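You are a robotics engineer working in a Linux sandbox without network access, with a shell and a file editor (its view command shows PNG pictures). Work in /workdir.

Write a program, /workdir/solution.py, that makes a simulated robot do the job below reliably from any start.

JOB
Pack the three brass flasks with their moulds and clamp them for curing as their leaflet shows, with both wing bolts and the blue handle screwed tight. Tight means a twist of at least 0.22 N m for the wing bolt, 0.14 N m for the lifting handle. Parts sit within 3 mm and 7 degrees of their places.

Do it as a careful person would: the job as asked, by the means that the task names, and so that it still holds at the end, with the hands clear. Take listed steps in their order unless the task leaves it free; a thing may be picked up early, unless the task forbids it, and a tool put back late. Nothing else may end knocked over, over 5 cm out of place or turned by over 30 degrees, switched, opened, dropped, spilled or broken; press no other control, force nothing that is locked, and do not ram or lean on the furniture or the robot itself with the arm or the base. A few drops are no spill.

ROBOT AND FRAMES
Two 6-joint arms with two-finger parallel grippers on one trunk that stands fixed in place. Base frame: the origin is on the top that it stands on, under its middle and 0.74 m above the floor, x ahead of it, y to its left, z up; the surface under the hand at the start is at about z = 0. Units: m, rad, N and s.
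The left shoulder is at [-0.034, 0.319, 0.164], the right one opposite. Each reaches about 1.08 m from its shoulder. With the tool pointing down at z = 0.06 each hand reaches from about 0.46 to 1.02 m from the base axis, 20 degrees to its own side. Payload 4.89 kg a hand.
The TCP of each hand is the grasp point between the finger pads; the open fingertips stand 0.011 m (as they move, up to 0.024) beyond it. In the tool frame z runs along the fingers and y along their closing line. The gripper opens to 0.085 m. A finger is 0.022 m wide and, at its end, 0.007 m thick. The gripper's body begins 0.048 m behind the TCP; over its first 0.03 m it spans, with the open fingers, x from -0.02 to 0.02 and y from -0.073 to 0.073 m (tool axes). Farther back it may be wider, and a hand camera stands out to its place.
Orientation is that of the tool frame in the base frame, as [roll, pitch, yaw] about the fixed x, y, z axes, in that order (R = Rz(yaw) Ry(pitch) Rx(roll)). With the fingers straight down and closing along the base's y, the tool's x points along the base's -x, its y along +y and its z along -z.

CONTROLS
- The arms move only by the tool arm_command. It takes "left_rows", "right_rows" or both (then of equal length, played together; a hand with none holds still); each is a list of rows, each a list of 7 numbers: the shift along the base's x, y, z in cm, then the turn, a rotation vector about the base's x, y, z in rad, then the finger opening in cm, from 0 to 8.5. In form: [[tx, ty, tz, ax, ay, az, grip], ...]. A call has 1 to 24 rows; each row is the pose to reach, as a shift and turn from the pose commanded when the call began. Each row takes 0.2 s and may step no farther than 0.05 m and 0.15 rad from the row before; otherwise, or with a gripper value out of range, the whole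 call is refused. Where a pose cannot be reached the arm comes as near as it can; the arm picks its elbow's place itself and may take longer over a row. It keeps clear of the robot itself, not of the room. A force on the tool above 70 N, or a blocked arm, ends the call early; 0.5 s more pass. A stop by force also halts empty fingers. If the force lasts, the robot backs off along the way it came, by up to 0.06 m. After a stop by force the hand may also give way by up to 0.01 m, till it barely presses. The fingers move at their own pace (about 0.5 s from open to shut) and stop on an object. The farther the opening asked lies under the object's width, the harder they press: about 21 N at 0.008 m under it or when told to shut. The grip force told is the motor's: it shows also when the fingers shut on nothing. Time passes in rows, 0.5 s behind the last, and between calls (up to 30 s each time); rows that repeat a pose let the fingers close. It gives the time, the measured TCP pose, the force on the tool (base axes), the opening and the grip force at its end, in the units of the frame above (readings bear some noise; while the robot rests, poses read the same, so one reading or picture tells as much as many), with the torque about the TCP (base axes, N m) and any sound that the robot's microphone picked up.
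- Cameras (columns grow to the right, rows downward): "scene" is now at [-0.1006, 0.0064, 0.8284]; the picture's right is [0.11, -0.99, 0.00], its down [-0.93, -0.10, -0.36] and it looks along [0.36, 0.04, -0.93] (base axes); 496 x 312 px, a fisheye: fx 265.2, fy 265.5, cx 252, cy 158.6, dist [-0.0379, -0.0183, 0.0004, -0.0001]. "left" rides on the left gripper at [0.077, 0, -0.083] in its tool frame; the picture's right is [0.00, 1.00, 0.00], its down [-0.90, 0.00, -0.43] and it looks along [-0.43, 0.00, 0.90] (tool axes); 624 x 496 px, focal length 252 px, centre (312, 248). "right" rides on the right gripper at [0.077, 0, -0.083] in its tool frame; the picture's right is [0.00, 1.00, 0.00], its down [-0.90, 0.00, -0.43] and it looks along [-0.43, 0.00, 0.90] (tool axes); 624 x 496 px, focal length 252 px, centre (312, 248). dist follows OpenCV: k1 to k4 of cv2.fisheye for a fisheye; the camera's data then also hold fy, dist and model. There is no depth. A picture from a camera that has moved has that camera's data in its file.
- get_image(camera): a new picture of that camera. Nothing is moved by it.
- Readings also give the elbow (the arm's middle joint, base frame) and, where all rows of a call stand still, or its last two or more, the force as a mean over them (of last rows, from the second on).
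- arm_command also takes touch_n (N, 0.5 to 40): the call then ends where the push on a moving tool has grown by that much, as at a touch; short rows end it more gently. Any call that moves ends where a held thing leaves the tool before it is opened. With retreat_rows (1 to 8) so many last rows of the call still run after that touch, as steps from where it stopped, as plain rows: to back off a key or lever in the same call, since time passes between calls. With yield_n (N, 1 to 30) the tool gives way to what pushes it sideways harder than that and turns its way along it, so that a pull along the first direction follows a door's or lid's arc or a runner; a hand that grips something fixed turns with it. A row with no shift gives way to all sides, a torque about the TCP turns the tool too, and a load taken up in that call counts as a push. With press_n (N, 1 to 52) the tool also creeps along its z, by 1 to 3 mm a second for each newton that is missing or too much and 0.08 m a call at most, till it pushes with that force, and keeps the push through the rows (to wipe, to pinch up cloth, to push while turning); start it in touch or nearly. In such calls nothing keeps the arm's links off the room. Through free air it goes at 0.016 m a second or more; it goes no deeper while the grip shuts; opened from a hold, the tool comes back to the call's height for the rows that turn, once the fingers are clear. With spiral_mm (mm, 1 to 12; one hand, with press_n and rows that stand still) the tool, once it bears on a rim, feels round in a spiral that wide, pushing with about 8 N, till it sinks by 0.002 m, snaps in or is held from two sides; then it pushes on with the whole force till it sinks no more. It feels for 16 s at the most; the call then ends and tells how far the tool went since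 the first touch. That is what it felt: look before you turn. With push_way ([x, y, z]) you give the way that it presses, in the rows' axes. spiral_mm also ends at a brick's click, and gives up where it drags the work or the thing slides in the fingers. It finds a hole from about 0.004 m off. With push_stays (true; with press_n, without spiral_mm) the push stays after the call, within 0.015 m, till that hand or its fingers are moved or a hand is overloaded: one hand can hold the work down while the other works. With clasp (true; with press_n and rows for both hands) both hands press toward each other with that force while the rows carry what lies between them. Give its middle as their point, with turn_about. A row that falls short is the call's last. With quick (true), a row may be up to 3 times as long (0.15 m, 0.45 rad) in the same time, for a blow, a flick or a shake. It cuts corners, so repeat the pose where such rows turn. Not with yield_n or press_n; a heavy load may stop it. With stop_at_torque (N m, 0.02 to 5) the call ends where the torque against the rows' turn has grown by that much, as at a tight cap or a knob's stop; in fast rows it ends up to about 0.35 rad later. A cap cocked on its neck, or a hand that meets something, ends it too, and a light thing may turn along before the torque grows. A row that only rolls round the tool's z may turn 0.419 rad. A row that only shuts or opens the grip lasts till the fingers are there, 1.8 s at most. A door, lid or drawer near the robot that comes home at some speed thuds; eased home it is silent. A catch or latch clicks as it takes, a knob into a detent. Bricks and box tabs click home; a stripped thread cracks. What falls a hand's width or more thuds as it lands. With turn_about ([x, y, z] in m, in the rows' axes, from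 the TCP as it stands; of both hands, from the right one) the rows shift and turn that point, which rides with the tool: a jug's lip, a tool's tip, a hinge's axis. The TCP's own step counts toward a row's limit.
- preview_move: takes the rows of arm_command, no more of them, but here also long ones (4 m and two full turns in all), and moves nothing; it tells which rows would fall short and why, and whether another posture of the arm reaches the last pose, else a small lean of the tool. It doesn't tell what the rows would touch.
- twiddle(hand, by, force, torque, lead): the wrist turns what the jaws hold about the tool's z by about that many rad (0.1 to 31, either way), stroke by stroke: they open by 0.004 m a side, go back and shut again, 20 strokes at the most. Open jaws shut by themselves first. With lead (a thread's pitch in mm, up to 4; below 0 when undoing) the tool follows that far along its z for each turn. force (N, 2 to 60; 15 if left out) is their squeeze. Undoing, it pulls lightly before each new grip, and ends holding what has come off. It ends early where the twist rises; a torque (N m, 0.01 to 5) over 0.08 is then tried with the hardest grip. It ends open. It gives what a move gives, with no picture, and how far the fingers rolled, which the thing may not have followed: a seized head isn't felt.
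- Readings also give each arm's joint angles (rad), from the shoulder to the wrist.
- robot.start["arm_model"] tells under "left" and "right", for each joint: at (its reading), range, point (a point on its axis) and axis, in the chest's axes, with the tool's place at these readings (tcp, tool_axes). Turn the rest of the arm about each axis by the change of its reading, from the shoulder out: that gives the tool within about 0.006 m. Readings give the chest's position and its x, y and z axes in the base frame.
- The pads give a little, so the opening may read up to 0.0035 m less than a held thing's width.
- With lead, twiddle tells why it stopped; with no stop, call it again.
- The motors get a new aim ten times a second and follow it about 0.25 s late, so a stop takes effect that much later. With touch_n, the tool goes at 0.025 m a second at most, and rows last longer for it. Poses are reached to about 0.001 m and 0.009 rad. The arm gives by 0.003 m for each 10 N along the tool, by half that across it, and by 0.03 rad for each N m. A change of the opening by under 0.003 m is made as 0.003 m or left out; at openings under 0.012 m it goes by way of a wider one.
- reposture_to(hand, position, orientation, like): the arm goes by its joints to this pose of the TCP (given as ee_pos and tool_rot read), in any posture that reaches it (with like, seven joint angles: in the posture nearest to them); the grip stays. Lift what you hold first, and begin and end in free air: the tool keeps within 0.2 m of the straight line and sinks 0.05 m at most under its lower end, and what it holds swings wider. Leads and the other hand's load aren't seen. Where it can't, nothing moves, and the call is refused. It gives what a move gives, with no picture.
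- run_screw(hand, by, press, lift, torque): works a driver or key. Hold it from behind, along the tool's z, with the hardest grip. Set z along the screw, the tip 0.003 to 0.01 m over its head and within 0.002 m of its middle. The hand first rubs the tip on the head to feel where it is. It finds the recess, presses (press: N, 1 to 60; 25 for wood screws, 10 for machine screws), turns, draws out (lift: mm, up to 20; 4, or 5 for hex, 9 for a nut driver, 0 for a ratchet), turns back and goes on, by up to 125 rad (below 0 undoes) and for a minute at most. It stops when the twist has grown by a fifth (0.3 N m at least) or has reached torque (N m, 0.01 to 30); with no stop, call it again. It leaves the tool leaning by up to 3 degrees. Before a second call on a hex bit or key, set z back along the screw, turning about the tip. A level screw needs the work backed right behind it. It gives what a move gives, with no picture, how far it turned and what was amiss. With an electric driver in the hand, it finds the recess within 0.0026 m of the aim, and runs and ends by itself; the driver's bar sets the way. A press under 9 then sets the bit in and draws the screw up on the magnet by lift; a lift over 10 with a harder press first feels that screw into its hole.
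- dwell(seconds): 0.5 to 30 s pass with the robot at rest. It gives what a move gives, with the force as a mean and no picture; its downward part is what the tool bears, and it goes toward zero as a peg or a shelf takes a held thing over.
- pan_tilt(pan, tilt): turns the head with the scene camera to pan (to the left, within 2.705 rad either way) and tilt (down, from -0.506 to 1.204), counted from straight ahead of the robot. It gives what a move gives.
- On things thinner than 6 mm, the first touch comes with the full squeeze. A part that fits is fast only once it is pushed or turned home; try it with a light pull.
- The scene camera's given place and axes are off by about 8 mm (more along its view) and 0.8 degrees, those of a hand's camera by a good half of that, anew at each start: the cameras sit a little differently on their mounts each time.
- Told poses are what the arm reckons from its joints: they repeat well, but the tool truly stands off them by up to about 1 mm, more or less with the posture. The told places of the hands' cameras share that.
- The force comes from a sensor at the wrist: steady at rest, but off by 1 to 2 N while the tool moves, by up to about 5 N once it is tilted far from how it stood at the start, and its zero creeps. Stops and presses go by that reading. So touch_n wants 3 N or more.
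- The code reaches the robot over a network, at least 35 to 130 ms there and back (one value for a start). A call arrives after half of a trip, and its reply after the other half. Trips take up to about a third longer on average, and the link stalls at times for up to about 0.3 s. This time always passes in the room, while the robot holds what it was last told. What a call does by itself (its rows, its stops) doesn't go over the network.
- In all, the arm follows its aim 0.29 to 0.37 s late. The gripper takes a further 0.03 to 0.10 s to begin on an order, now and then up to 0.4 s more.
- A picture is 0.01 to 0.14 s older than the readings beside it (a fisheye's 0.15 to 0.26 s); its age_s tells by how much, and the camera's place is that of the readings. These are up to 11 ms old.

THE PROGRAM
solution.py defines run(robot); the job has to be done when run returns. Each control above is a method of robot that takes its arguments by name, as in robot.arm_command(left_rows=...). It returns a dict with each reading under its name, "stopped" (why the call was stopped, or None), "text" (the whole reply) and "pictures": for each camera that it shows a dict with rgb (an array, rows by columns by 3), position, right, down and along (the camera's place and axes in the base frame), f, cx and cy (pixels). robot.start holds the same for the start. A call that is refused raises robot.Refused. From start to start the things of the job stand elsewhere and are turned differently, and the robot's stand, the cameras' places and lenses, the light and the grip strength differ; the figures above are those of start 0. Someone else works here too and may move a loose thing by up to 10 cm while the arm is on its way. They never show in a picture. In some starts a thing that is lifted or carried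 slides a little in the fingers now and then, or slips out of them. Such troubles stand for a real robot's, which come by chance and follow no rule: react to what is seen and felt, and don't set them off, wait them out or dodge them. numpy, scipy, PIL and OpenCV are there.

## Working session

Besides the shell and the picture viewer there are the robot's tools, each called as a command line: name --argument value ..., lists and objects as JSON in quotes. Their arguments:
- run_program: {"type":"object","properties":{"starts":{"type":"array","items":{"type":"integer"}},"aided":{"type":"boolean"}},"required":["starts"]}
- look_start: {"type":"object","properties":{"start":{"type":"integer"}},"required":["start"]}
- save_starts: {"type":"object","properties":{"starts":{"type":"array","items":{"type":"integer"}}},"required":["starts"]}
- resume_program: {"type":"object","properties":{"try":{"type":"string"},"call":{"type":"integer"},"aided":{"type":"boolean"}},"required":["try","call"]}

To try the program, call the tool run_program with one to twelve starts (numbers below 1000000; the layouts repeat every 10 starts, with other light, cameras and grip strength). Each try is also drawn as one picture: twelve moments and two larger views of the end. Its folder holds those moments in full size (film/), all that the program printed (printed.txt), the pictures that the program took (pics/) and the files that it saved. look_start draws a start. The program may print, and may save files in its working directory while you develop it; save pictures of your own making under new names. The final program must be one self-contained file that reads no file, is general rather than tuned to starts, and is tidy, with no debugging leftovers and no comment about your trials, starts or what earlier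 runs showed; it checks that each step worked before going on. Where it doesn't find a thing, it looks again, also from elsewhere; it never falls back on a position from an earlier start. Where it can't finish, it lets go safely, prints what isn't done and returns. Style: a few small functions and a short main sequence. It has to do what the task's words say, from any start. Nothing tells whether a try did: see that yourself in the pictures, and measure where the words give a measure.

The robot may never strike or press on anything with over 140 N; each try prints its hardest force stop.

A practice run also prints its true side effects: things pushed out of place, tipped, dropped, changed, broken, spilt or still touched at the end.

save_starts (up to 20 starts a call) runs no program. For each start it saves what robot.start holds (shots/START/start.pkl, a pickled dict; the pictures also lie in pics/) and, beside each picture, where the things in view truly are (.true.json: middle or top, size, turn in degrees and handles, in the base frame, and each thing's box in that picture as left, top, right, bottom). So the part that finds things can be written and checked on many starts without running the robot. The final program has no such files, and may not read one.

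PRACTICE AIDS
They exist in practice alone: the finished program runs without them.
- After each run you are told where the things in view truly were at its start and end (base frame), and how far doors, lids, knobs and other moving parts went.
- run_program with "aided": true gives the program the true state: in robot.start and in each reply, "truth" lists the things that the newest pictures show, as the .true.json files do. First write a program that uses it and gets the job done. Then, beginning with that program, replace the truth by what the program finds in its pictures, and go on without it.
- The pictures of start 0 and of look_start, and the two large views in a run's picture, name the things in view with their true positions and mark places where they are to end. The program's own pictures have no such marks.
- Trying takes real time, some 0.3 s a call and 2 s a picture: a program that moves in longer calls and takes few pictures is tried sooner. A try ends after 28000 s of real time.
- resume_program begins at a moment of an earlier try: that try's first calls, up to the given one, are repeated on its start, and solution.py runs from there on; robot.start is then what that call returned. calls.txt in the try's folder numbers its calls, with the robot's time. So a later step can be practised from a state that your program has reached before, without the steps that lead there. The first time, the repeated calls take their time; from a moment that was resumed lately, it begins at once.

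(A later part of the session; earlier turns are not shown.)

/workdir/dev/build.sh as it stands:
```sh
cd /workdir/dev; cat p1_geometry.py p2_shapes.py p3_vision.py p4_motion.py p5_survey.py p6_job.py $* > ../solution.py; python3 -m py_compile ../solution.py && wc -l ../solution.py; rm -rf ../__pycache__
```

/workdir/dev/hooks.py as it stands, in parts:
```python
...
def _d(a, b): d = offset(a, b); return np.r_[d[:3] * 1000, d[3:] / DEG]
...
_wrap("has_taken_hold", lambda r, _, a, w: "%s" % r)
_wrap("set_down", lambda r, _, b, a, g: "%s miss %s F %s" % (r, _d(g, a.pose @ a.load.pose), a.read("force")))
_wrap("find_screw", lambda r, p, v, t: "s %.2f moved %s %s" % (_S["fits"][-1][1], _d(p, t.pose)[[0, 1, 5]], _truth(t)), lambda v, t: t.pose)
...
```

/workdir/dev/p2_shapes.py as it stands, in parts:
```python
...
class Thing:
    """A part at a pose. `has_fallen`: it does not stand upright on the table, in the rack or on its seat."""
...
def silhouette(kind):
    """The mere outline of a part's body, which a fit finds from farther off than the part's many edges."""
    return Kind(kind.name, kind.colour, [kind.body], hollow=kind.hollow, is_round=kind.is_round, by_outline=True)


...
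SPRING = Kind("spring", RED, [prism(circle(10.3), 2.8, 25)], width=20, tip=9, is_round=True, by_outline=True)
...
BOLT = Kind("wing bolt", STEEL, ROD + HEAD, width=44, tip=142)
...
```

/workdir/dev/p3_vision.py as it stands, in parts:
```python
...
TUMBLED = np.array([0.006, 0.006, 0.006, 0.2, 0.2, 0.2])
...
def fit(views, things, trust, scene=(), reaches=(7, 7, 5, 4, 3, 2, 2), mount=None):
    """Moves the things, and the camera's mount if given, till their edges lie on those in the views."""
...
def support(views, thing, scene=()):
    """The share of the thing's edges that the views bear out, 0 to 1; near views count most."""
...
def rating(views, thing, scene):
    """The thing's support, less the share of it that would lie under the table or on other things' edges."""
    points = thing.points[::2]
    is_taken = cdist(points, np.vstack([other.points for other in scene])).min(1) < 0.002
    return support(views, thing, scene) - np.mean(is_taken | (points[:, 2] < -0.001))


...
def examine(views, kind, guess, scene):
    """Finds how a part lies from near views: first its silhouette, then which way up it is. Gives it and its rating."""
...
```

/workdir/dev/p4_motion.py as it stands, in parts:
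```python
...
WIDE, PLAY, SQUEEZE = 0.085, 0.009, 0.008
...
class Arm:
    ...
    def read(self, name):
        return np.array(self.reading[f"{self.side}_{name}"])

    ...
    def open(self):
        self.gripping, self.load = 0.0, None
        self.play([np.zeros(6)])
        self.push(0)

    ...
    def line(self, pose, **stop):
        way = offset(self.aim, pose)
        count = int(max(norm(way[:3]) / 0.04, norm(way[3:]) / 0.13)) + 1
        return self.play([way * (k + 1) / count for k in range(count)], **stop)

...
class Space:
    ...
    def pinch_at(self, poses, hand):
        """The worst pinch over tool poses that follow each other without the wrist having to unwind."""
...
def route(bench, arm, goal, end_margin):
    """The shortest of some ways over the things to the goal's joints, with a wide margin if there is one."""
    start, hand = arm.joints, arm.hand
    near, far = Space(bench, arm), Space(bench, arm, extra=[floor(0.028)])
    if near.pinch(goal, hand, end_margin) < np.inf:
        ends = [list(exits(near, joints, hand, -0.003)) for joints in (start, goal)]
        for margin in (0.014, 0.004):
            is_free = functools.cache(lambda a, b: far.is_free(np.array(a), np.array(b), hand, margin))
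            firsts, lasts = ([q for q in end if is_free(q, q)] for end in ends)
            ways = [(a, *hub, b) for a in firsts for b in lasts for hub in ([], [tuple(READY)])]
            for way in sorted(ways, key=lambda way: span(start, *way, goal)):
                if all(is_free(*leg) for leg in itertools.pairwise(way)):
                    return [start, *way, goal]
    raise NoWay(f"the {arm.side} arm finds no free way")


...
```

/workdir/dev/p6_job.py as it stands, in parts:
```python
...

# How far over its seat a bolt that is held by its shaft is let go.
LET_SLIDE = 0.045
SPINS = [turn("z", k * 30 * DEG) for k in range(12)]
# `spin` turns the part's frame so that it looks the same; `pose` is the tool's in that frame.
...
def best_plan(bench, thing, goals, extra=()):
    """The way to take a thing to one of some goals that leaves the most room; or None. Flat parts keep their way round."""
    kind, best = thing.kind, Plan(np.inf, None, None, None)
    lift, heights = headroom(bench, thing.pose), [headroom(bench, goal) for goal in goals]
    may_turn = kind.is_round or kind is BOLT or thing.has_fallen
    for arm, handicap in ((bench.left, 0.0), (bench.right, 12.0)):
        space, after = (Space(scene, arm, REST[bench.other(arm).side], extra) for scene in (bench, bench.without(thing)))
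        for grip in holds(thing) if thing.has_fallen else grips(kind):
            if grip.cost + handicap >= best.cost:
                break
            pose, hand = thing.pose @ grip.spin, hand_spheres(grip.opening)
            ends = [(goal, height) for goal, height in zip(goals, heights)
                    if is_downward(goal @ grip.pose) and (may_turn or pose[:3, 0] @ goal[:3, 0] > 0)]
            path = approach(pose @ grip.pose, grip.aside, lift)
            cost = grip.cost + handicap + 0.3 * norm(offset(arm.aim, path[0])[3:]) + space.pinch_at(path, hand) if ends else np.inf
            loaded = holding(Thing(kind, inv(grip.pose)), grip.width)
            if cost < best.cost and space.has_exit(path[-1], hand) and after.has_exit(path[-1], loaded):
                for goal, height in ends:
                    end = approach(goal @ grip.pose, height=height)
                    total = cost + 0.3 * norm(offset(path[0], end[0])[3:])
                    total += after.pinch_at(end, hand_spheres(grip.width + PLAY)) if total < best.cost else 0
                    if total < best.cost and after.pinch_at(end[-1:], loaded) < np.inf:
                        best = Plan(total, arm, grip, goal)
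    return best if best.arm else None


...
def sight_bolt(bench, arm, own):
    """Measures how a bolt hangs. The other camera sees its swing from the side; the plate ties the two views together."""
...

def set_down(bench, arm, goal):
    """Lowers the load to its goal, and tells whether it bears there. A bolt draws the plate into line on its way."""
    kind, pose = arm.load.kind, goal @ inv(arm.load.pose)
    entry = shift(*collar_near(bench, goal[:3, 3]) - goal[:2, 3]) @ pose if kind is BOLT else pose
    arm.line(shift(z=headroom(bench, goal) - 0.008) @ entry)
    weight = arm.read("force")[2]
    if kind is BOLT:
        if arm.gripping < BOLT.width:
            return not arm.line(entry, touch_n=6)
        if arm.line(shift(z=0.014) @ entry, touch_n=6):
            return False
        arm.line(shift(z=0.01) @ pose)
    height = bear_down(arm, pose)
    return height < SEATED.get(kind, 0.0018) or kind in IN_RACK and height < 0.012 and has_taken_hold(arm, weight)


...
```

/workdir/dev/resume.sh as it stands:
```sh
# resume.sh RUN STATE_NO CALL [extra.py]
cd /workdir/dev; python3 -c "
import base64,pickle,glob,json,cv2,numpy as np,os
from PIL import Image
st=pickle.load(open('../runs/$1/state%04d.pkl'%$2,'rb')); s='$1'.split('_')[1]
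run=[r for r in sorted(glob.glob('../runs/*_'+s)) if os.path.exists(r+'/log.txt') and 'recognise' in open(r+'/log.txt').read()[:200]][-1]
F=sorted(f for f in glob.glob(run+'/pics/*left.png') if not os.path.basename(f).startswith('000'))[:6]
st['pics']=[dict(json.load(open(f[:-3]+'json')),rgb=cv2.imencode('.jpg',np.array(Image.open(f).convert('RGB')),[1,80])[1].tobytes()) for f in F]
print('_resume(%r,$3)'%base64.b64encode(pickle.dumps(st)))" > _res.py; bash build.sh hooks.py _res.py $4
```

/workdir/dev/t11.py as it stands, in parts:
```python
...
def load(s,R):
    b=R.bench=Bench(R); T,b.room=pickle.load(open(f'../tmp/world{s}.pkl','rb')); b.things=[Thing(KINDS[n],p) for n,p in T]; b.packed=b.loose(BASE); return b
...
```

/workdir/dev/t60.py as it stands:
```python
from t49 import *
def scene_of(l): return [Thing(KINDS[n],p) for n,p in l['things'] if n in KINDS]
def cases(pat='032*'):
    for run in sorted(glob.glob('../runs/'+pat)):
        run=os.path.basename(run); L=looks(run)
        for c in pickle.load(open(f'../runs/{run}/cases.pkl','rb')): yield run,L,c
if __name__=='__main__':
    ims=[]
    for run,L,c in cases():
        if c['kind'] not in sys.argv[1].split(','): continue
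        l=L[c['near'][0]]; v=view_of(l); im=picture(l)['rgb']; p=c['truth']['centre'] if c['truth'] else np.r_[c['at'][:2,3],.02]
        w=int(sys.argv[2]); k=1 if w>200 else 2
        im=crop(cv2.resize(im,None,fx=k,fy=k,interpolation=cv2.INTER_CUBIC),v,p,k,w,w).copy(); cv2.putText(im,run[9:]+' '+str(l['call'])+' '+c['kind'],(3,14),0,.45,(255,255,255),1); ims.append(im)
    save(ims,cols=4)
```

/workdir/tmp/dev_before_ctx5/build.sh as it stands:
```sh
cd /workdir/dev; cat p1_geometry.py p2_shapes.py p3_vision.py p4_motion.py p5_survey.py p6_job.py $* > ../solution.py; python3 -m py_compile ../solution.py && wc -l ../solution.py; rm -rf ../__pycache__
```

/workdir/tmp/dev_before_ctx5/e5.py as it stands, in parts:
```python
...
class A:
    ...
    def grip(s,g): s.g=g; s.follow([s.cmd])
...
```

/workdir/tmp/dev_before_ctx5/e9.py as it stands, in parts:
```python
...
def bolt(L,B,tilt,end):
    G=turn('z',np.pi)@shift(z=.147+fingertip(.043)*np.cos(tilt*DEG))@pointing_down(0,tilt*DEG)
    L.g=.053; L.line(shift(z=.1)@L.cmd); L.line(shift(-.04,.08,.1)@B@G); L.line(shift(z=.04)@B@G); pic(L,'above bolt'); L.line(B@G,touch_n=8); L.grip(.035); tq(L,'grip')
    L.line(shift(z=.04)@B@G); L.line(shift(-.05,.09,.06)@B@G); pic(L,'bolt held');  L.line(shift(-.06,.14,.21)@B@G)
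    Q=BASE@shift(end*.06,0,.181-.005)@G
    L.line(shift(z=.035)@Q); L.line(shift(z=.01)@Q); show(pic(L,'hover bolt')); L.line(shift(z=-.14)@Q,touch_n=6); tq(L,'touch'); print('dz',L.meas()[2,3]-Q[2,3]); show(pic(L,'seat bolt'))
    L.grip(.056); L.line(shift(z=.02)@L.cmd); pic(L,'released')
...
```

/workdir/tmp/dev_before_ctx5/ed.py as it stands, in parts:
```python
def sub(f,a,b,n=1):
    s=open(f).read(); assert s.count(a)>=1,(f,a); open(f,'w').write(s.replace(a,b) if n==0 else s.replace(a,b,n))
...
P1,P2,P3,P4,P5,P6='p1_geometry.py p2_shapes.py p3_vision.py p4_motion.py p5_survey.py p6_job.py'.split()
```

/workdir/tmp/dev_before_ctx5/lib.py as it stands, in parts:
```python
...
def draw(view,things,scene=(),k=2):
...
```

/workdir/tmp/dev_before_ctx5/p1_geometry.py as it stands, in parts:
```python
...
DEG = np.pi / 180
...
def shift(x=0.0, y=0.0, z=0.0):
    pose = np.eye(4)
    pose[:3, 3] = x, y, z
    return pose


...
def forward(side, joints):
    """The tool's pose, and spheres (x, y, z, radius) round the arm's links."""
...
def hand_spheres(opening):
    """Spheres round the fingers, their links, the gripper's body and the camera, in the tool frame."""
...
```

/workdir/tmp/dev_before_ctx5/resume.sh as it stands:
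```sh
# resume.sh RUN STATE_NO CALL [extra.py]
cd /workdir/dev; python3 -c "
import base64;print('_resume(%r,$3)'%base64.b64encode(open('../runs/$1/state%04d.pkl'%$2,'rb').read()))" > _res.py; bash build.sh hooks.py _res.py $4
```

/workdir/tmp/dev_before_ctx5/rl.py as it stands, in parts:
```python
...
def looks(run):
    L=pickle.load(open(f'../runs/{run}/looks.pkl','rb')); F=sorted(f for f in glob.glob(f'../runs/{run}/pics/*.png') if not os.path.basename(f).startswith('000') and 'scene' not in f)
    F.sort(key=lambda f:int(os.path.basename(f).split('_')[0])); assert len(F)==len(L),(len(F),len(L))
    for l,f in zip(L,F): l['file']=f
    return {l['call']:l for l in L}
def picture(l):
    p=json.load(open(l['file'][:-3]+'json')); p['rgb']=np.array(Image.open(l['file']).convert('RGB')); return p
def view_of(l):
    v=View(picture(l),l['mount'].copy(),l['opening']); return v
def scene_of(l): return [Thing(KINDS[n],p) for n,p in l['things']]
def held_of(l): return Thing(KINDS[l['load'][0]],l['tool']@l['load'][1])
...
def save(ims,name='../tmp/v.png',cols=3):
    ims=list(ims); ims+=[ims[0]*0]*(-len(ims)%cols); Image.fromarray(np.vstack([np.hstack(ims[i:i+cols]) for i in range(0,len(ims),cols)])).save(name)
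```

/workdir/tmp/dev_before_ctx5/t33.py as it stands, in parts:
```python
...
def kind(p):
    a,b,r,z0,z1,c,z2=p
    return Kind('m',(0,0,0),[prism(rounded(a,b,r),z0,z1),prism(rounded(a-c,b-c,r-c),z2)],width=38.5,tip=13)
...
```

```bash
cd /workdir; cat runs/035_start14/log.txt | cut -c1-220
```

```text
 545    0.0 == recover
 568 1056.6 refit 0.3 pressure plate+3 s 0.59 moved [-0.1  0.4 -0.1] err [-0.7  0.1 -0.8] yaw 0.0 tilt 0
 577 1096.2 examine wing bolt wing bolt 4 views 0.65 at [ 422.7 -355.2   47. ] tilt 120 
 577 1096.2 find_again wing bolt from [300.   0.   0.] to [ 463.9 -393.7   79.4] tilt 120 fallen True 
 577 1096.2 recover [('wing ', [464.0, -394.0, 79.0], 120)]
 577 1096.2 tighten handle 0.22 
 577 1096.2 == wing bolt
 579 1113.5 refit 0.4 wing bolt+0 s 0.63 moved [-0.   0.8  0.1] 
 583 1120.0 take wing bolt left cost 1.5 tilt 12 aside 0 w 0.0075 g 40.9
 590 1141.5 lay_down left at [  96.7 -181.7   10.7] tilt 90
 590 1141.5 insert  wing bolt  FAILED the fallen wing bolt had to be laid down anew
 590 1141.5 == recover
 613 1180.5 refit 0.3 pressure plate+3 s 0.62 moved [-0.1  0.2  0.1] err [-0.7  0.1 -0.8] yaw 0.2 tilt 0
 624 1223.5 examine wing bolt wing bolt 4 views 0.70 at [ 100.8 -118.7    9.3] tilt 87 
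 624 1223.5 find_again wing bolt from [  96.7 -181.7   10.7] to [  98.1 -183.5    6. ] tilt 87 fallen True 
 624 1223.5 recover [('wing ', [98.0, -184.0, 6.0], 87)]
 624 1223.5 tighten handle 0.22 
 624 1223.5 == wing bolt
 626 1245.6 refit 0.4 wing bolt+0 s 0.75 moved [-0.   0.4 -0.2] 
 630 1252.1 take wing bolt left cost 0.9 tilt 18 aside 0 w 0.0075 g 40.4
 636 1266.0 lay_down left at [ 416.9 -281.8   10.7] tilt 90
 636 1266.0 insert  wing bolt  FAILED the fallen wing bolt had to be laid down anew
 636 1266.0 == recover
 656 1298.2 refit 0.3 pressure plate+3 s 0.60 moved [ 0.1 -0.1  0. ] err [-0.6  0.  -0.8] yaw 0.2 tilt 0
 666 1344.4 examine wing bolt wing bolt 4 views 0.65 at [ 418.6 -217.1    8.1] tilt 87 
 666 1344.4 find_again wing bolt from [ 416.9 -281.8   10.7] to [ 417.3 -282.     4.4] tilt 87 fallen True 
 666 1344.4 recover [('wing ', [417.0, -282.0, 4.0], 87)]
 666 1344.4 tighten handle 0.22 
 666 1344.4 == wing bolt
 668 1364.3 refit 0.4 wing bolt+0 s 0.65 moved [-0.3  0.5  0.1] 
 672 1370.8 take wing bolt left cost 2.1 tilt 24 aside 0 w 0.0075 g 41.0
 676 1379.0 sight_bolt  left  FAILED the right camera cannot be brought to look
 676 1379.0 insert  wing bolt  FAILED the right camera cannot be brought to look
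 676 1379.0 == recover
 682 1393.7 lay_down left 0 at [ 417.2 -281.4    4. ] tilt 86
 682 1393.7 put_back left 
 702 1425.6 refit 0.3 pressure plate+3 s 0.63 moved [ 0.1 -0.1 -0. ] err [-0.6 -0.1 -0.8] yaw 0.1 tilt 0
 712 1471.6 examine wing bolt wing bolt 4 views 0.64 at [ 418.8 -217.7    7.8] tilt 87 
 712 1471.6 find_again wing bolt from [ 417.2 -281.4    4. ] to [ 417.8 -282.6    4. ] tilt 87 fallen True 
 712 1471.6 recover [('wing ', [418.0, -283.0, 4.0], 87)]
 712 1471.6 tighten handle 0.22 
 712 1471.6 == wing bolt
 714 1491.1 refit 0.4 wing bolt+0 s 0.65 moved [-0.3  0.8  0. ] 
 718 1497.6 take wing bolt left cost 2.2 tilt 24 aside 0 w 0.0075 g 41.0
 728 1521.4 refit 0.3 pressure plate+3 s 0.58 moved [-0.8  0.8  0.5] err [-1.4  0.7 -0.8] yaw 0.6 tilt 0
 728 1521.4 sight_bolt left s 0.29 change [ 1.6 -0.1 -9.3  0.1 -1.   0. ] other right 
 728 1521.4 refit 0.3 pressure plate+3 s 0.57 moved [-0.  0.  0.] err [-1.4  0.8 -0.8] yaw 0.6 tilt 0
 730 1526.9 set_down left True miss [ 0.1 -0.3 -0.1 -0.1  0.   0.3] F [-2.1  4.3 -2.2]
 733 1529.6 refit 0.3 pressure plate+3 s 0.64 moved [ 0.5  0.1 -0.3] err [-0.9  0.8 -0.8] yaw 0.3 tilt 0
 733 1529.6 refit    0.4 FAILED the wing bolt is not where it should be
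 733 1529.6 insert  wing bolt  FAILED the wing bolt is not where it should be
 733 1529.6 == recover
 737 1537.8    ! left  ['heard: thud, thud'] [-0.4, 0.1, -0.5]
 755 1565.3 refit 0.3 pressure plate+3 s 0.63 moved [ 0.2 -0.6  0. ] err [-0.5 -0.  -0.8] yaw 0.5 tilt 0
 765 1611.5 examine wing bolt wing bolt 4 views 0.42 at [ 412.5 -124.4   11.2] tilt 84 
 775 1650.9 examine wing bolt wing bolt 4 views 0.65 at [ 410.  -126.3    8.1] tilt 87 
 775 1650.9 find_again wing bolt from [ 256.8 -216.8  103. ] to [ 345.8 -117.     4.2] tilt 87 fallen True 
 775 1650.9 recover [('wing ', [346.0, -117.0, 4.0], 87)]
 775 1650.9 tighten handle 0.22 
 775 1650.9 == wing bolt
 778 1672.9 refit 0.4 wing bolt+0 s 0.63 moved [-0.5 -0.1 -0.3] 
 782 1679.4 take wing bolt left cost 2.4 tilt 23 aside 0 w 0.0075 g 40.3
 786 1686.5 sight_bolt  left  FAILED the right camera cannot be brought to look
 786 1686.5 insert  wing bolt  FAILED the right camera cannot be brought to look
 786 1686.5 == recover
 791 1699.8 lay_down left 0 at [ 345.4 -116.6    2.8] tilt 86
 791 1699.8 put_back left 
 812 1732.6 refit 0.3 pressure plate+3 s 0.61 moved [ 0.  -0.3 -0.1] err [-0.5  0.  -0.8] yaw 0.5 tilt 0
 822 1778.2 examine wing bolt wing bolt 4 views 0.65 at [ 409.9 -126.1    7.9] tilt 87 
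 822 1778.2 find_again wing bolt from [ 345.4 -116.6    2.8] to [ 345.8 -116.2    4.1] tilt 87 fallen True 
 822 1778.2 recover [('wing ', [346.0, -116.0, 4.0], 87)]
 822 1778.2 tighten handle 0.22 
 822 1778.2 == wing bolt
 825 1800.1 refit 0.4 wing bolt+0 s 0.67 moved [-0.8  0.1 -0.1] 
 829 1806.6 take wing bolt left cost 2.4 tilt 23 aside 0 w 0.0075 g 40.3
 832 1812.9 sight_bolt  left  FAILED the right camera cannot be brought to look
 832 1812.9 insert  wing bolt  FAILED the right camera cannot be brought to look
 832 1812.9 == recover
 838 1842.1    ! left  ['the left tool went since the first touch: [0.0002, -0.001, -0.0007]'] [0.1, 3.0, 2.8]
 840 1845.5 lay_down left 0 at [ 345.1 -115.9    2. ] tilt 85
 840 1845.5 put_back left 
 860 1877.9 refit 0.3 pressure plate+3 s 0.61 moved [ 0. -0.  0.] err [-0.5 -0.1 -0.8] yaw 0.5 tilt 0
 870 1923.4 examine wing bolt wing bolt 4 views 0.66 at [ 399.9 -120.8    7.8] tilt 86 
 870 1923.4 find_again wing bolt from [ 345.1 -115.9    2. ] to [ 335.4 -113.6    3.8] tilt 86 fallen True 
 870 1923.4 recover [('wing ', [335.0, -114.0, 4.0], 86)]
 870 1923.4 tighten handle 0.22 
 870 1923.4 == wing bolt
 873 1946.2 refit 0.4 wing bolt+0 s 0.66 moved [-0.2  0.4 -0.1] 
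 877 1952.7 take wing bolt left cost 2.4 tilt 24 aside 0 w 0.0075 g 41.1
 880 1959.3 sight_bolt  left  FAILED the right camera cannot be brought to look
 880 1959.3 insert  wing bolt  FAILED the right camera cannot be brought to look
 885 1972.8 lay_down left 0 at [ 335.2 -113.1    3.5] tilt 86
 885 1972.8 put_back left 
 887 1974.6 end
```

View /workdir/runs/035_start14/film.png

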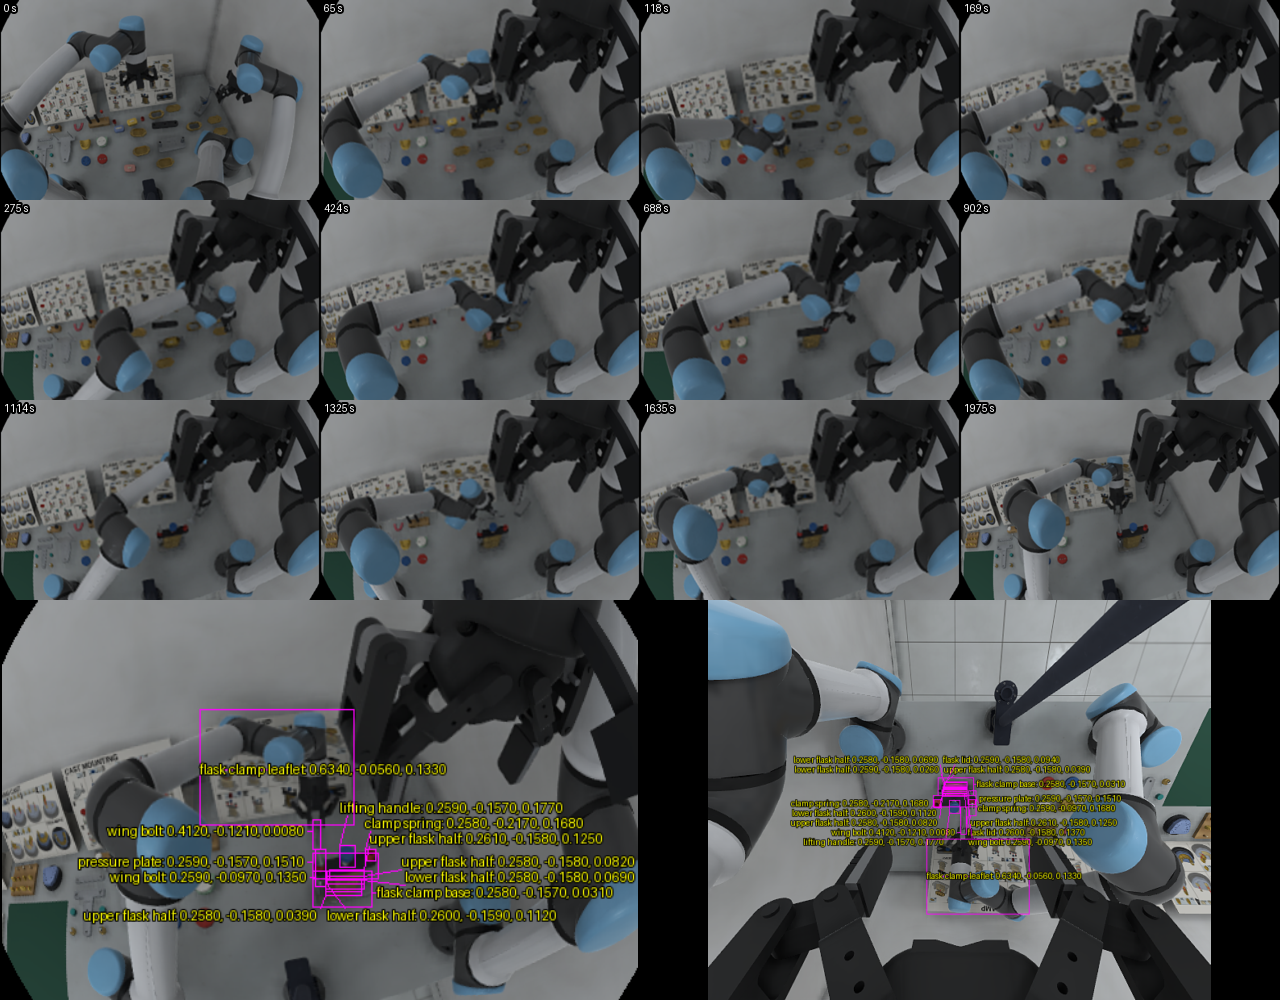

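```bash
cd /workdir; ls runs/035_start14/pics | grep png | awk 'NR>0' | tr '\n' ' '; cat dev/rl.py
```

```text
604_left.png 606_left.png 608_left.png 610_left.png 612_left.png 615_left.png 618_left.png 620_left.png 623_left.png 625_left.png 628_left.png 630_left.png 632_left.png 635_left.png 653_left.png 655_left.png 657_left.png 659_left.png 661_left.png 663_left.png 666_left.png 668_left.png 670_left.png 674_left.png 677_left.png 679_left.png 681_left.png 684_left.png 698_left.png 700_left.png 702_left.png 704_left.png 706_left.png 708_left.png 710_left.png 712_left.png 714_left.png 717_left.png 719_left.png 722_left.png 725_left.png 727_left.png 735_left.png 746_left.png 748_left.png 750_left.png 752_left.png 754_left.png 756_left.png 758_left.png 760_left.png 762_left.png 764_left.png 766_left.png 769_left.png 773_left.png 775_left.png 782_left.png 786_right.png 794_left.png 799_left.png 801_left.png 803_left.png 805_left.png 807_left.png 810_left.png 813_left.png 815_left.png 817_left.png 819_left.png 821_left.png 824_left.png 827_left.png 829_left.png 832_left.png 835_left.png 838_left.png 841_left.png 849_left.png 858_left.png 860_left.png 862_left.png 864_left.png 866_left.png 868_left.png 871_left.png 874_left.png 876_left.png 878_left.png 880_left.png 883_left.png 886_left.png 889_left.png 896_left.png 909_left.png 911_left.png 913_left.png 915_left.png 917_left.png 919_left.png 921_left.png 923_left.png 925_left.png 927_left.png 929_left.png 933_left.png 936_left.png 939_left.png 946_left.png from t11 import *
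import glob
from PIL import Image
def looks(run):
    L=pickle.load(open(f'../runs/{run}/looks.pkl','rb')); F=sorted(f for f in glob.glob(f'../runs/{run}/pics/*.png') if not os.path.basename(f).startswith('000') and 'scene' not in f)
    F.sort(key=lambda f:int(os.path.basename(f).split('_')[0])); assert len(F)==len(L),(len(F),len(L))
    for l,f in zip(L,F): l['file']=f
    return {l['call']:l for l in L}
def picture(l):
    p=json.load(open(l['file'][:-3]+'json')); p['rgb']=np.array(Image.open(l['file']).convert('RGB')); return p
def view_of(l):
    v=View(picture(l),l['mount'].copy(),l['opening']); return v
def scene_of(l): return [Thing(KINDS[n],p) for n,p in l['things']]
def held_of(l): return Thing(KINDS[l['load'][0]],l['tool']@l['load'][1])
def d6(a,b): d=offset(a,b); return np.r_[d[:3]*1000,d[3:]/DEG].round(1)
def crop(im,v,p,k,w=150,h=150):
    u=(v.pixels(np.array(p))*k).astype(int); x=np.clip(u[0]-w*k//2,0,im.shape[1]-w*k); y=np.clip(u[1]-h*k//2,0,im.shape[0]-h*k); return im[y:y+h*k,x:x+w*k]
def save(ims,name='../tmp/v.png',cols=3):
    ims=list(ims); ims+=[ims[0]*0]*(-len(ims)%cols); Image.fromarray(np.vstack([np.hstack(ims[i:i+cols]) for i in range(0,len(ims),cols)])).save(name)
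```

```bash
cd /workdir/dev; python3 - <<'E'
from rl import *
L=looks('035_start14'); ks=[k for k in L if 718<k<745]; print(ks)
ims=[]
for k in ks[:4]:
    l=L[k]; v=view_of(l); T=scene_of(l)+([held_of(l)] if l['load'] else [])
    ims.append(draw(v,[t for t in T if t.kind is BOLT],T,1) if 0 else picture(l)['rgb']); print(k,l['side'],l['opening'],np.arccos(-l['tool'][2,2])/DEG,l['tool'][:3,3])
save(ims,cols=2)
E
```

```text
[721, 725, 733, 738, 740, 742, 744]
721 left 0.0075 62.62125279853189 [ 0.2755 -0.2171  0.3036]
725 right 0.0853 24.83949168053488 [ 0.2554 -0.3168  0.3828]
733 left 0.0204 63.57854916070694 [ 0.2759 -0.2167  0.2682]
738 left 0.0204 0.048861846163769485 [0.3004 0.1201 0.3007]
```

View /workdir/tmp/v.png

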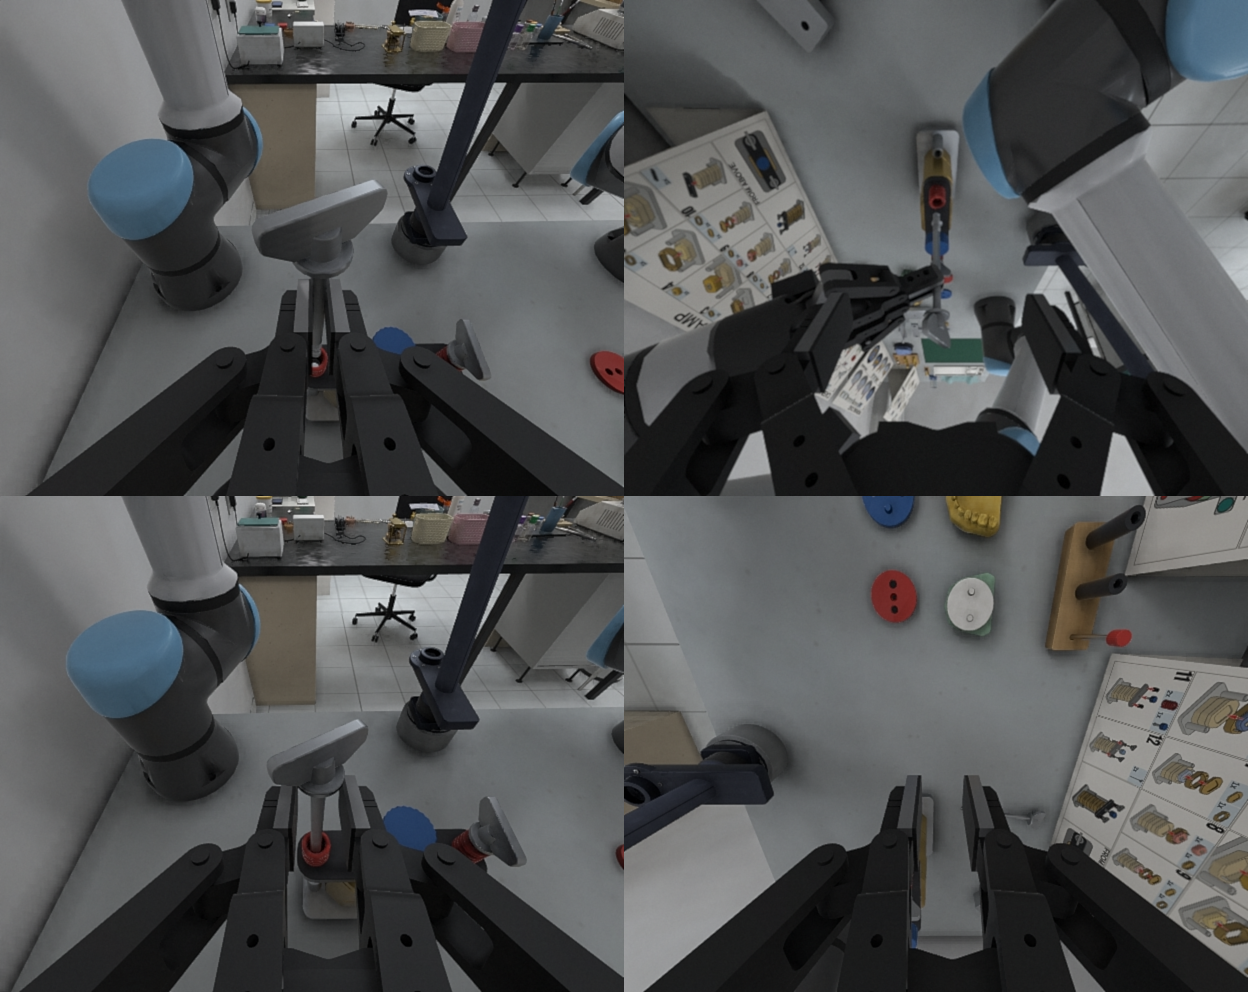

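```bash
cd /workdir; grep -l "no free way\|cannot be brought" runs/*/log.txt; grep -h "no free way\|cannot be brought" runs/0[23]*/log.txt | cut -c12-120 | sort | uniq -c; cat dev/ed.py; sed -n 292,312p dev/p6_job.py
```

```text
runs/022_start3/log.txt
runs/022_start4/log.txt
runs/026_start5/log.txt
runs/032_start30/log.txt
runs/032_start32/log.txt
runs/032_start34/log.txt
runs/035_start14/log.txt
      4  insert  wing bolt  FAILED the right camera cannot be brought to look
     18  put_back  left FAILED the left arm finds no free way
      4  sight_bolt  left  FAILED the right camera cannot be brought to look
      1  skip pressure plate the left arm finds no free way
      2  skip wing bolt the left arm finds no free way
      1  take  pressure plate  FAILED the left arm finds no free way
      2  take  wing bolt  FAILED the left arm finds no free way
def sub(f,a,b,n=1):
    s=open(f).read(); assert s.count(a)>=1,(f,a); open(f,'w').write(s.replace(a,b) if n==0 else s.replace(a,b,n))
def between(f,a,b,new):
    s=open(f).read(); i=s.index(a); j=s.index(b,i) if b else len(s); open(f,'w').write(s[:i]+new+s[j:])
P1,P2,P3,P4,P5,P6='p1_geometry.py p2_shapes.py p3_vision.py p4_motion.py p5_survey.py p6_job.py'.split()
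    load.pose = inv(view.tool) @ spring.pose


def sight_load(view, load):
    """Measures how a load lies in the fingers: as it was gripped, unless it has clearly slipped."""
    gripped = view.tool @ load.pose
    held, score = best_fit([view], load.kind, [gripped], AS_GRIPPED, [])
    slips = slipped(view.tool, load, (-5, 0, 5), (0, 4, 9), (-16, -8, -3, 0, 3, 8, 16))
    slid, better = best_fit([view], load.kind, slips, SLIPPED, [])
    change = offset(gripped, slid.pose)
    has_slipped = better > score + 0.1 and (abs(change[2]) > LEAST_SLIP or norm(change[3:]) > 2 * DEG)
    if max(score, better) < (0.57 if has_slipped else 0.45):
        raise Failed(f"the {load.kind.name} has shifted in the fingers")
    load.pose = inv(view.tool) @ (slid if has_slipped else held).pose


def collar_near(bench, place):
    """Where the plate's collar nearest to a place is, seen from above."""
    collars = apply(topping(bench)[0].pose, np.outer(POSTS, [MM, 0, 0]))[:, :2]
    return collars[norm(collars - place[:2], axis=1).argmin()]
```

```bash
cd /workdir/dev; mkdir -p old/e33; cp p?_*.py old/e33/; cat > e34.py <<'E'
from ed import *
sub(P6,'''# How far over its seat a bolt that is held by its shaft is let go.
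LET_SLIDE = 0.045
''','''# How far over its seat a bolt that is held by its shaft is let go, and how far the fingers then draw back.
LET_SLIDE, BACK_OFF = 0.045, shift(z=-0.035)
''')
sub(P6,'''                    total += after.pinch_at(end, hand_spheres(grip.width + PLAY)) if total < best.cost else 0
''','''                    way_out = [end[0] @ BACK_OFF] * thing.has_fallen + end
                    total += after.pinch_at(way_out, hand_spheres(grip.width + PLAY)) if total < best.cost else 0
''')
sub(P6,'''def set_down(bench, arm, goal):''','''def let_slide(arm, pose):
    """Threads a bolt that is held by its shaft through the plate, and draws the open fingers from under its head."""
    if arm.line(pose, touch_n=6):
        return False
    arm.open()
    arm.line(arm.aim @ BACK_OFF)
    return True


def set_down(bench, arm, goal):''')
sub(P6,"return not arm.line(entry, touch_n=6)","return let_slide(arm, entry)")
sub(P6,'''        if kind is BOLT:
            sight_bolt(bench, arm, view)
        else:
            (sight_spring if kind is SPRING else sight_load)(view, arm.load)
''','''        if kind is BOLT:
            with contextlib.suppress(NoWay):
                sight_bolt(bench, arm, view)
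        else:
            (sight_spring if kind is SPRING else sight_load)(view, arm.load)
''')
sub(P4,'''                    return [start, *way, goal]
    raise''','''                    return [start, *way, goal]
        arm.out_of_reach.append(forward(arm.side, goal)[0])
    raise''')
sub('hooks.py','''"%s miss %s F %s" % (r, _d(g, a.pose @ a.load.pose), a.read("force"))''','''"%s miss %s F %s" % (r, a.load and _d(g, a.pose @ a.load.pose), a.read("force"))''')
E
python3 e34.py; ls ../runs/035_start14/*.pkl; sed -n 664,668p ../runs/035_start14/calls.txt; bash resume.sh 035_start14 666 666
```

```text
../runs/035_start14/looks.pkl
../runs/035_start14/state0545.pkl
../runs/035_start14/state0577.pkl
../runs/035_start14/state0590.pkl
../runs/035_start14/state0624.pkl
../runs/035_start14/state0636.pkl
../runs/035_start14/state0666.pkl
../runs/035_start14/state0676.pkl
../runs/035_start14/state0712.pkl
../runs/035_start14/state0733.pkl
../runs/035_start14/state0775.pkl
../runs/035_start14/state0786.pkl
../runs/035_start14/state0822.pkl
../runs/035_start14/state0832.pkl
../runs/035_start14/state0870.pkl
664 1341.3 s arm_command
665 1344.4 s arm_command
666 1344.5 s get_image
667 1364.3 s arm_command
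668 1364.3 s get_image
1828 ../solution.py
```

```bash
cd /workdir/dev; bash resume.sh 035_start14 666 665
```

```text
1828 ../solution.py
```

resume_program --try "035_start14" --call 665 --aided true

```text
start 14: the program ran to its end; ended at 1873 s after 218 calls; force stops 0; side effects: none; picture: runs/036_start14/film.png
truly, at the start (base frame, m): flask clamp base middle [0.258, -0.157, 0.031], turned -91.0 degrees; lower flask half middle [0.161, -0.101, 0.015], turned -90.0 degrees; bridge mould middle [0.439, 0.028, 0.013], turned -80.0 degrees; upper flask half middle [0.185, -0.312, 0.009], turned -84.0 degrees; flask lid middle [0.261, -0.456, 0.006], turned -97.0 degrees; lower flask half middle [0.253, 0.006, 0.015], turned -88.0 degrees; bridge mould middle [0.409, 0.109, 0.013], turned -89.0 degrees; upper flask half middle [0.334, -0.312, 0.009], turned -91.0 degrees; flask lid middle [0.345, -0.451, 0.006], turned -92.0 degrees; lower flask half middle [0.365, 0.004, 0.015], turned -99.0 degrees; bridge mould middle [0.168, 0.08, 0.013], turned -96.0 degrees; upper flask half middle [0.46, -0.119, 0.009], turned -88.0 degrees; flask lid middle [0.483, -0.229, 0.006], turned -90.0 degrees; pressure plate middle [0.384, -0.153, 0.01], turned -96.0 degrees; clamp spring middle [0.446, -0.035, 0.013], turned -92.0 degrees; clamp spring middle [0.462, 0.133, 0.013], turned -78.0 degrees
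truly, at the end (base frame, m): flask clamp base middle [0.258, -0.157, 0.031], turned -91.0 degrees; lower flask half middle [0.26, -0.159, 0.112], turned -92.0 degrees; upper flask half middle [0.258, -0.158, 0.039], turned -91.0 degrees; flask lid middle [0.259, -0.157, 0.051], turned -91.0 degrees; lower flask half middle [0.259, -0.158, 0.026], turned -91.0 degrees; upper flask half middle [0.261, -0.158, 0.125], turned -92.0 degrees; flask lid middle [0.259, -0.158, 0.094], turned -92.0 degrees; lower flask half middle [0.258, -0.158, 0.069], turned -92.0 degrees; upper flask half middle [0.258, -0.158, 0.082], turned -92.0 degrees; flask lid middle [0.26, -0.158, 0.137], turned -91.0 degrees; pressure plate middle [0.259, -0.157, 0.151], turned -90.0 degrees; clamp spring middle [0.259, -0.217, 0.168], turned -98.0 degrees; clamp spring middle [0.259, -0.097, 0.168], turned -79.0 degrees; wing bolt middle [0.259, -0.097, 0.135], turned -1.0 degrees; wing bolt middle [0.259, -0.218, 0.139], turned 132.0 degrees; lifting handle middle [0.259, -0.157, 0.177], turned -48.0 degrees
Looking again: the wing bolt is not where it should be.
Looking again: there is no room to take the wing bolt.
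Looking again: there is no room to take the wing bolt.
Looking again: there is no room to take the wing bolt.
Looking again: there is no room to take the wing bolt.
Looking again: there is no room to take the wing bolt.
Looking again: there is no room to take the wing bolt.
Looking again: there is no room to take the wing bolt.
Stopped: too many mishaps in one step. Not in place: wing bolt. In place but not tight: wing bolt.
```

```bash
cd /workdir; head -30 runs/036_start14/log.txt | cut -c1-220; cd dev; python3 - <<'E'
from rl import *
L=looks('036_start14'); ks=list(L); print(ks[:30])
for k in ks[:24]:
    print(k,[(t['centre'],t['tilt'],t['yaw'],t['foot_top_z']) for t in L[k]['truth'] if 'wing' in t['name']])
E
```

```text
 665    0.0 tighten handle 0.22 
 665    0.0 == wing bolt
 667 1348.5 refit 0.4 wing bolt+0 s 0.64 moved [ 0.4  0.5 -0.1] err [0.2 0.5 0.7] yaw -9.3 tilt 87
 671 1355.0 take wing bolt left cost 2.1 tilt 23 aside 0 w 0.0075 g 40.8
 681 1377.2 refit 0.3 pressure plate+3 s 0.53 moved [-0.5  1.5 -0.2] err [-1.1  1.5 -0.8] yaw 0.0 tilt 0
 681 1377.2 sight_bolt left s 0.25 change [ 1.5  0.1 -5.5  0.2 -0.9 -0. ] other right err [-0.9 -0.1 -5. ] yaw -26.9 tilt 1
 681 1377.2 refit 0.3 pressure plate+3 s 0.52 moved [-0.   0.3 -0. ] err [-1.1  1.8 -0.8] yaw 0.0 tilt 0
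 685 1384.7 set_down left True miss None F [-2.3  4.2 -2.2]
 688 1387.1 refit 0.3 pressure plate+3 s 0.75 moved [ 0.6 -0.7  0.7] err [-0.6  1.1 -0.8] yaw -0.3 tilt 0
 688 1387.1 refit    0.4 FAILED the wing bolt is not where it should be
 688 1387.1 insert  wing bolt  FAILED the wing bolt is not where it should be
 688 1387.1 == recover
 710 1423.3 refit 0.3 pressure plate+3 s 0.62 moved [ 0.2 -1.1  0.2] err [-0.4 -0.  -0.8] yaw -0.0 tilt 0
 720 1464.4 examine wing bolt wing bolt 4 views 0.37 at [ 222.6 -187.6   20.8] tilt 90 
 742 1543.3 examine wing bolt wing bolt 4 views 0.32 at [ 593.4 -254.8   21.9] tilt 76 
 758 1613.7 examine wing bolt wing bolt 4 views 0.53 at [603.7 151.3 106. ] tilt 31 
 758 1613.7 find_again wing bolt from [ 256.9 -216.8  103. ] to [570.5 151.4  50.2] tilt 31 fallen True 
 758 1613.7 recover [('wing ', [570.0, 151.0, 50.0], 31)]
 758 1613.7 tighten handle 0.22 
 758 1613.7 == wing bolt
 758 1613.7 insert  wing bolt  FAILED there is no room to take the wing bolt
 758 1613.7 == recover
 778 1664.7 refit 0.3 pressure plate+3 s 0.61 moved [0.2 0.  0.2] err [-0.1  0.2 -0.8] yaw 0.1 tilt 0
 778 1664.7 recover [('wing ', [570.0, 151.0, 50.0], 31)]
 778 1664.7 tighten handle 0.22 
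 778 1664.7 == wing bolt
 778 1664.7 insert  wing bolt  FAILED there is no room to take the wing bolt
 778 1664.7 == recover
 798 1703.2 refit 0.3 pressure plate+3 s 0.63 moved [-0.  -0.1 -0. ] err [-0.3  0.1 -0.8] yaw -0.1 tilt 0
 798 1703.2 recover [('wing ', [570.0, 151.0, 50.0], 31)]
[667, 674, 678, 688, 693, 695, 697, 699, 701, 703, 706, 708, 710, 713, 715, 717, 720, 722, 727, 730, 734, 736, 738, 740, 742, 744, 746, 748, 750, 752]
667 [([0.259, -0.097, 0.135], 0, -1.0, [0.058, 0.212]), ([0.419, -0.205, 0.008], 87, 0.0, [-0.016, 0.033])]
674 [([0.259, -0.097, 0.135], 0, -1.0, [0.058, 0.212]), ([0.258, -0.218, 0.278], 1, 116.0, [0.2, 0.355])]
678 [([0.259, -0.097, 0.135], 0, -1.0, [0.058, 0.212]), ([0.258, -0.217, 0.278], 1, 116.0, [0.201, 0.355])]
688 [([0.259, -0.097, 0.135], 0, -1.0, [0.058, 0.212]), ([0.259, -0.218, 0.139], 5, 132.0, [0.06, 0.218])]
693 [([0.259, -0.097, 0.135], 0, -1.0, [0.058, 0.212]), ([0.259, -0.218, 0.139], 5, 132.0, [0.06, 0.218])]
695 [([0.259, -0.097, 0.135], 0, -1.0, [0.058, 0.212]), ([0.259, -0.218, 0.139], 5, 132.0, [0.06, 0.218])]
697 [([0.259, -0.097, 0.135], 0, -1.0, [0.058, 0.212]), ([0.259, -0.218, 0.139], 5, 132.0, [0.06, 0.218])]
699 [([0.259, -0.097, 0.135], 0, -1.0, [0.058, 0.212]), ([0.259, -0.218, 0.139], 5, 132.0, [0.06, 0.218])]
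701 [([0.259, -0.097, 0.135], 0, -1.0, [0.058, 0.212]), ([0.259, -0.218, 0.139], 5, 132.0, [0.06, 0.218])]
703 [([0.259, -0.097, 0.135], 0, -1.0, [0.058, 0.212]), ([0.259, -0.218, 0.139], 5, 132.0, [0.06, 0.218])]
706 [([0.259, -0.097, 0.135], 0, -1.0, [0.058, 0.212]), ([0.259, -0.218, 0.139], 5, 132.0, [0.06, 0.218])]
708 [([0.259, -0.097, 0.135], 0, -1.0, [0.058, 0.212]), ([0.259, -0.218, 0.139], 5, 132.0, [0.06, 0.218])]
710 [([0.259, -0.097, 0.135], 0, -1.0, [0.058, 0.212]), ([0.259, -0.218, 0.139], 5, 132.0, [0.06, 0.218])]
713 [([0.259, -0.097, 0.135], 0, -1.0, [0.058, 0.212]), ([0.259, -0.218, 0.139], 5, 132.0, [0.06, 0.218])]
715 [([0.259, -0.097, 0.135], 0, -1.0, [0.058, 0.212]), ([0.259, -0.218, 0.139], 5, 132.0, [0.06, 0.218])]
717 [([0.259, -0.097, 0.135], 0, -1.0, [0.058, 0.212]), ([0.259, -0.218, 0.139], 5, 132.0, [0.06, 0.218])]
720 [([0.259, -0.097, 0.135], 0, -1.0, [0.058, 0.212]), ([0.259, -0.218, 0.139], 5, 132.0, [0.06, 0.218])]
722 [([0.259, -0.097, 0.135], 0, -1.0, [0.058, 0.212]), ([0.259, -0.218, 0.139], 5, 132.0, [0.06, 0.218])]
727 [([0.259, -0.097, 0.135], 0, -1.0, [0.058, 0.212]), ([0.259, -0.218, 0.139], 5, 132.0, [0.06, 0.218])]
730 [([0.259, -0.097, 0.135], 0, -1.0, [0.058, 0.212]), ([0.259, -0.218, 0.139], 5, 132.0, [0.06, 0.218])]
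734 [([0.259, -0.097, 0.135], 0, -1.0, [0.058, 0.212]), ([0.259, -0.218, 0.139], 5, 132.0, [0.06, 0.218])]
736 [([0.259, -0.097, 0.135], 0, -1.0, [0.058, 0.212]), ([0.259, -0.218, 0.139], 5, 132.0, [0.06, 0.218])]
738 [([0.259, -0.097, 0.135], 0, -1.0, [0.058, 0.212]), ([0.259, -0.218, 0.139], 5, 132.0, [0.06, 0.218])]
740 [([0.259, -0.097, 0.135], 0, -1.0, [0.058, 0.212]), ([0.259, -0.218, 0.139], 5, 132.0, [0.06, 0.218])]
```

```bash
cd /workdir/dev; cat t68.py; cat > t75.py <<'E'
from rl import *
L=looks('036_start14'); L0=looks('031_start14')
first=[view_of(dict(L0[k],mount=L[710]['mount'])) for k in list(L0)[:6]]
V=[view_of(L[k]) for k in (693,695,697,699,701,703,706,708,710)]
T=scene_of(L[710]); bolt=T[-1]; scene=T[:-1]; print(bolt.kind.name,bolt.place)
seat=shift(z=-.045)@bolt.pose
t0=time.time()
for pose in (bolt.pose,seat):
    g=Thing(silhouette(BOLT),pose); fit(V,[g],TUMBLED,reaches=(9,7,5,4,3,2)); print('guess',g.middle,rating(V,g,scene))
    for gg in (g,Thing(silhouette(BOLT),pose)):
        seen,sc=examine(V[-3:],BOLT,gg,scene); print(' ex',sc,seen.place,seen.middle,np.arccos(seen.pose[2,2])/DEG,time.time()-t0)
ks=[k for k in L if 744<k<=758]; print(ks)
near=[view_of(L[k]) for k in ks[-4:]]
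fp=[t for t in scene_of(L[[k for k in L if k>758][0]]) if t.kind is BOLT][-1]; print(fp.place,support(near,fp,scene),support(first,fp),support(first,Thing(silhouette(BOLT),fp.pose)))
save([draw(v,[fp],scene,1) for v in near[:2]]+[draw(v,[seen],scene,1) for v in V[-2:]],cols=2)
E
python3 t75.py
```

```text
from t60 import *
import lib
def mid(t): return t.points.mean(0)
def tl(t): return np.arccos(np.clip(t.pose[2,2],-1,1))/DEG
if __name__=='__main__':
  last=None; ims=[]; res={}
  for run,L,c in cases('032_start3[%s]'%sys.argv[1]):
    if run!=last: extra=[]; last=run; first=[view_of(dict(L[k],mount=L[c['far'][0]]['mount'])) for k in sorted(L)[:6]]
    kind=KINDS[c['kind']]; far=[view_of(L[k]) for k in c['far']]; near=[view_of(L[k]) for k in c['near']]; sc=scene_of(L[c['far'][0]])+extra; t0=time.time()
    for t in sc:
        if t not in extra: fit(far,[t],LEANING if t.kind is BOLT else UPRIGHT,sc)
    p=np.array(c['truth']['centre']) if c['truth'] else c['at'][:3,3]
    G=guesses(far,silhouette(kind),[],sc,first); t1=time.time(); D=[]
    for g in G:
        if all(norm(g.middle-x.middle)>.025 for x in D): D.append(g)
    b=D[0]; V=near if c['truth'] else sorted(near+far,key=lambda v:-len(visible_edges(v,b,sc))/norm(v.pose[:3,3]-mid(b)))[:4]
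    t,s=examine(V,kind,b,sc); o=Thing(kind,t.nudged(turn('x',np.pi)))
    print(run[9:],c['kind'],c['truth'] and c['truth']['tilt'],'far %.0fs'%(t1-t0),' | '.join('%.2f-%.2f d%.0f t%.0f'%(rating(far,g,sc),support(first,g),norm((g.middle-p)[:2])*1000,tl(g)) for g in D[:3]),' near %.0fs %.2f d%.0f t%.0f doubt %.2f/%.2f'%(time.time()-t1,s,norm((apply(t.pose,np.array([0,0,.013 if kind in MOULDS else kind.points[:,2].max()/2]))-p))*1000,tl(t),doubt(V,t),doubt(V,o)),flush=True)
    extra.append(t); res[run,c['near'][0]]=(kind.name,t.pose,[(x.kind.name,x.pose) for x in sc])
    v=max(near+far,key=lambda v:len(visible_edges(v,t,sc))/norm(v.pose[:3,3]-mid(t))**.3); im=crop(draw(v,[t],sc,2),v,mid(t),2,200,200).copy(); cv2.putText(im,run[9:]+' '+c['kind'],(3,14),0,.45,(255,255,255),1); ims.append(im)
    pickle.dump((ims,res),open('../tmp/f%s.pkl'%sys.argv[1],'wb'))
wing bolt [ 0.2569 -0.2168  0.103 ]
guess [ 0.2564 -0.2181  0.1664] 0.08013332023566953
 ex 0.4071740626157686 [ 0.2533 -0.2132  0.1819] [ 0.2571 -0.2114  0.117 ] 176.30069676731836 10.343307733535767
 ex 0.3818982698993585 [ 0.2451 -0.2076  0.196 ] [ 0.253  -0.2089  0.1315] 172.92605169415532 21.248569011688232
guess [ 0.2559 -0.218   0.1187] 0.11237656863844042
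 ex 0.4585763210958785 [ 0.2607 -0.2111  0.068 ] [ 0.2552 -0.2114  0.1327] 4.93446052158017 31.5342915058136
 ex 0.5294297563707905 [ 0.2555 -0.2086  0.0612] [ 0.2556 -0.2108  0.1262] 1.950322383767589 41.786874294281006
[746, 748, 750, 752, 754, 756, 758]
[0.5705 0.1514 0.0502] 0.5338779770262538 0.45278939924606626 0.5126455822095908
```

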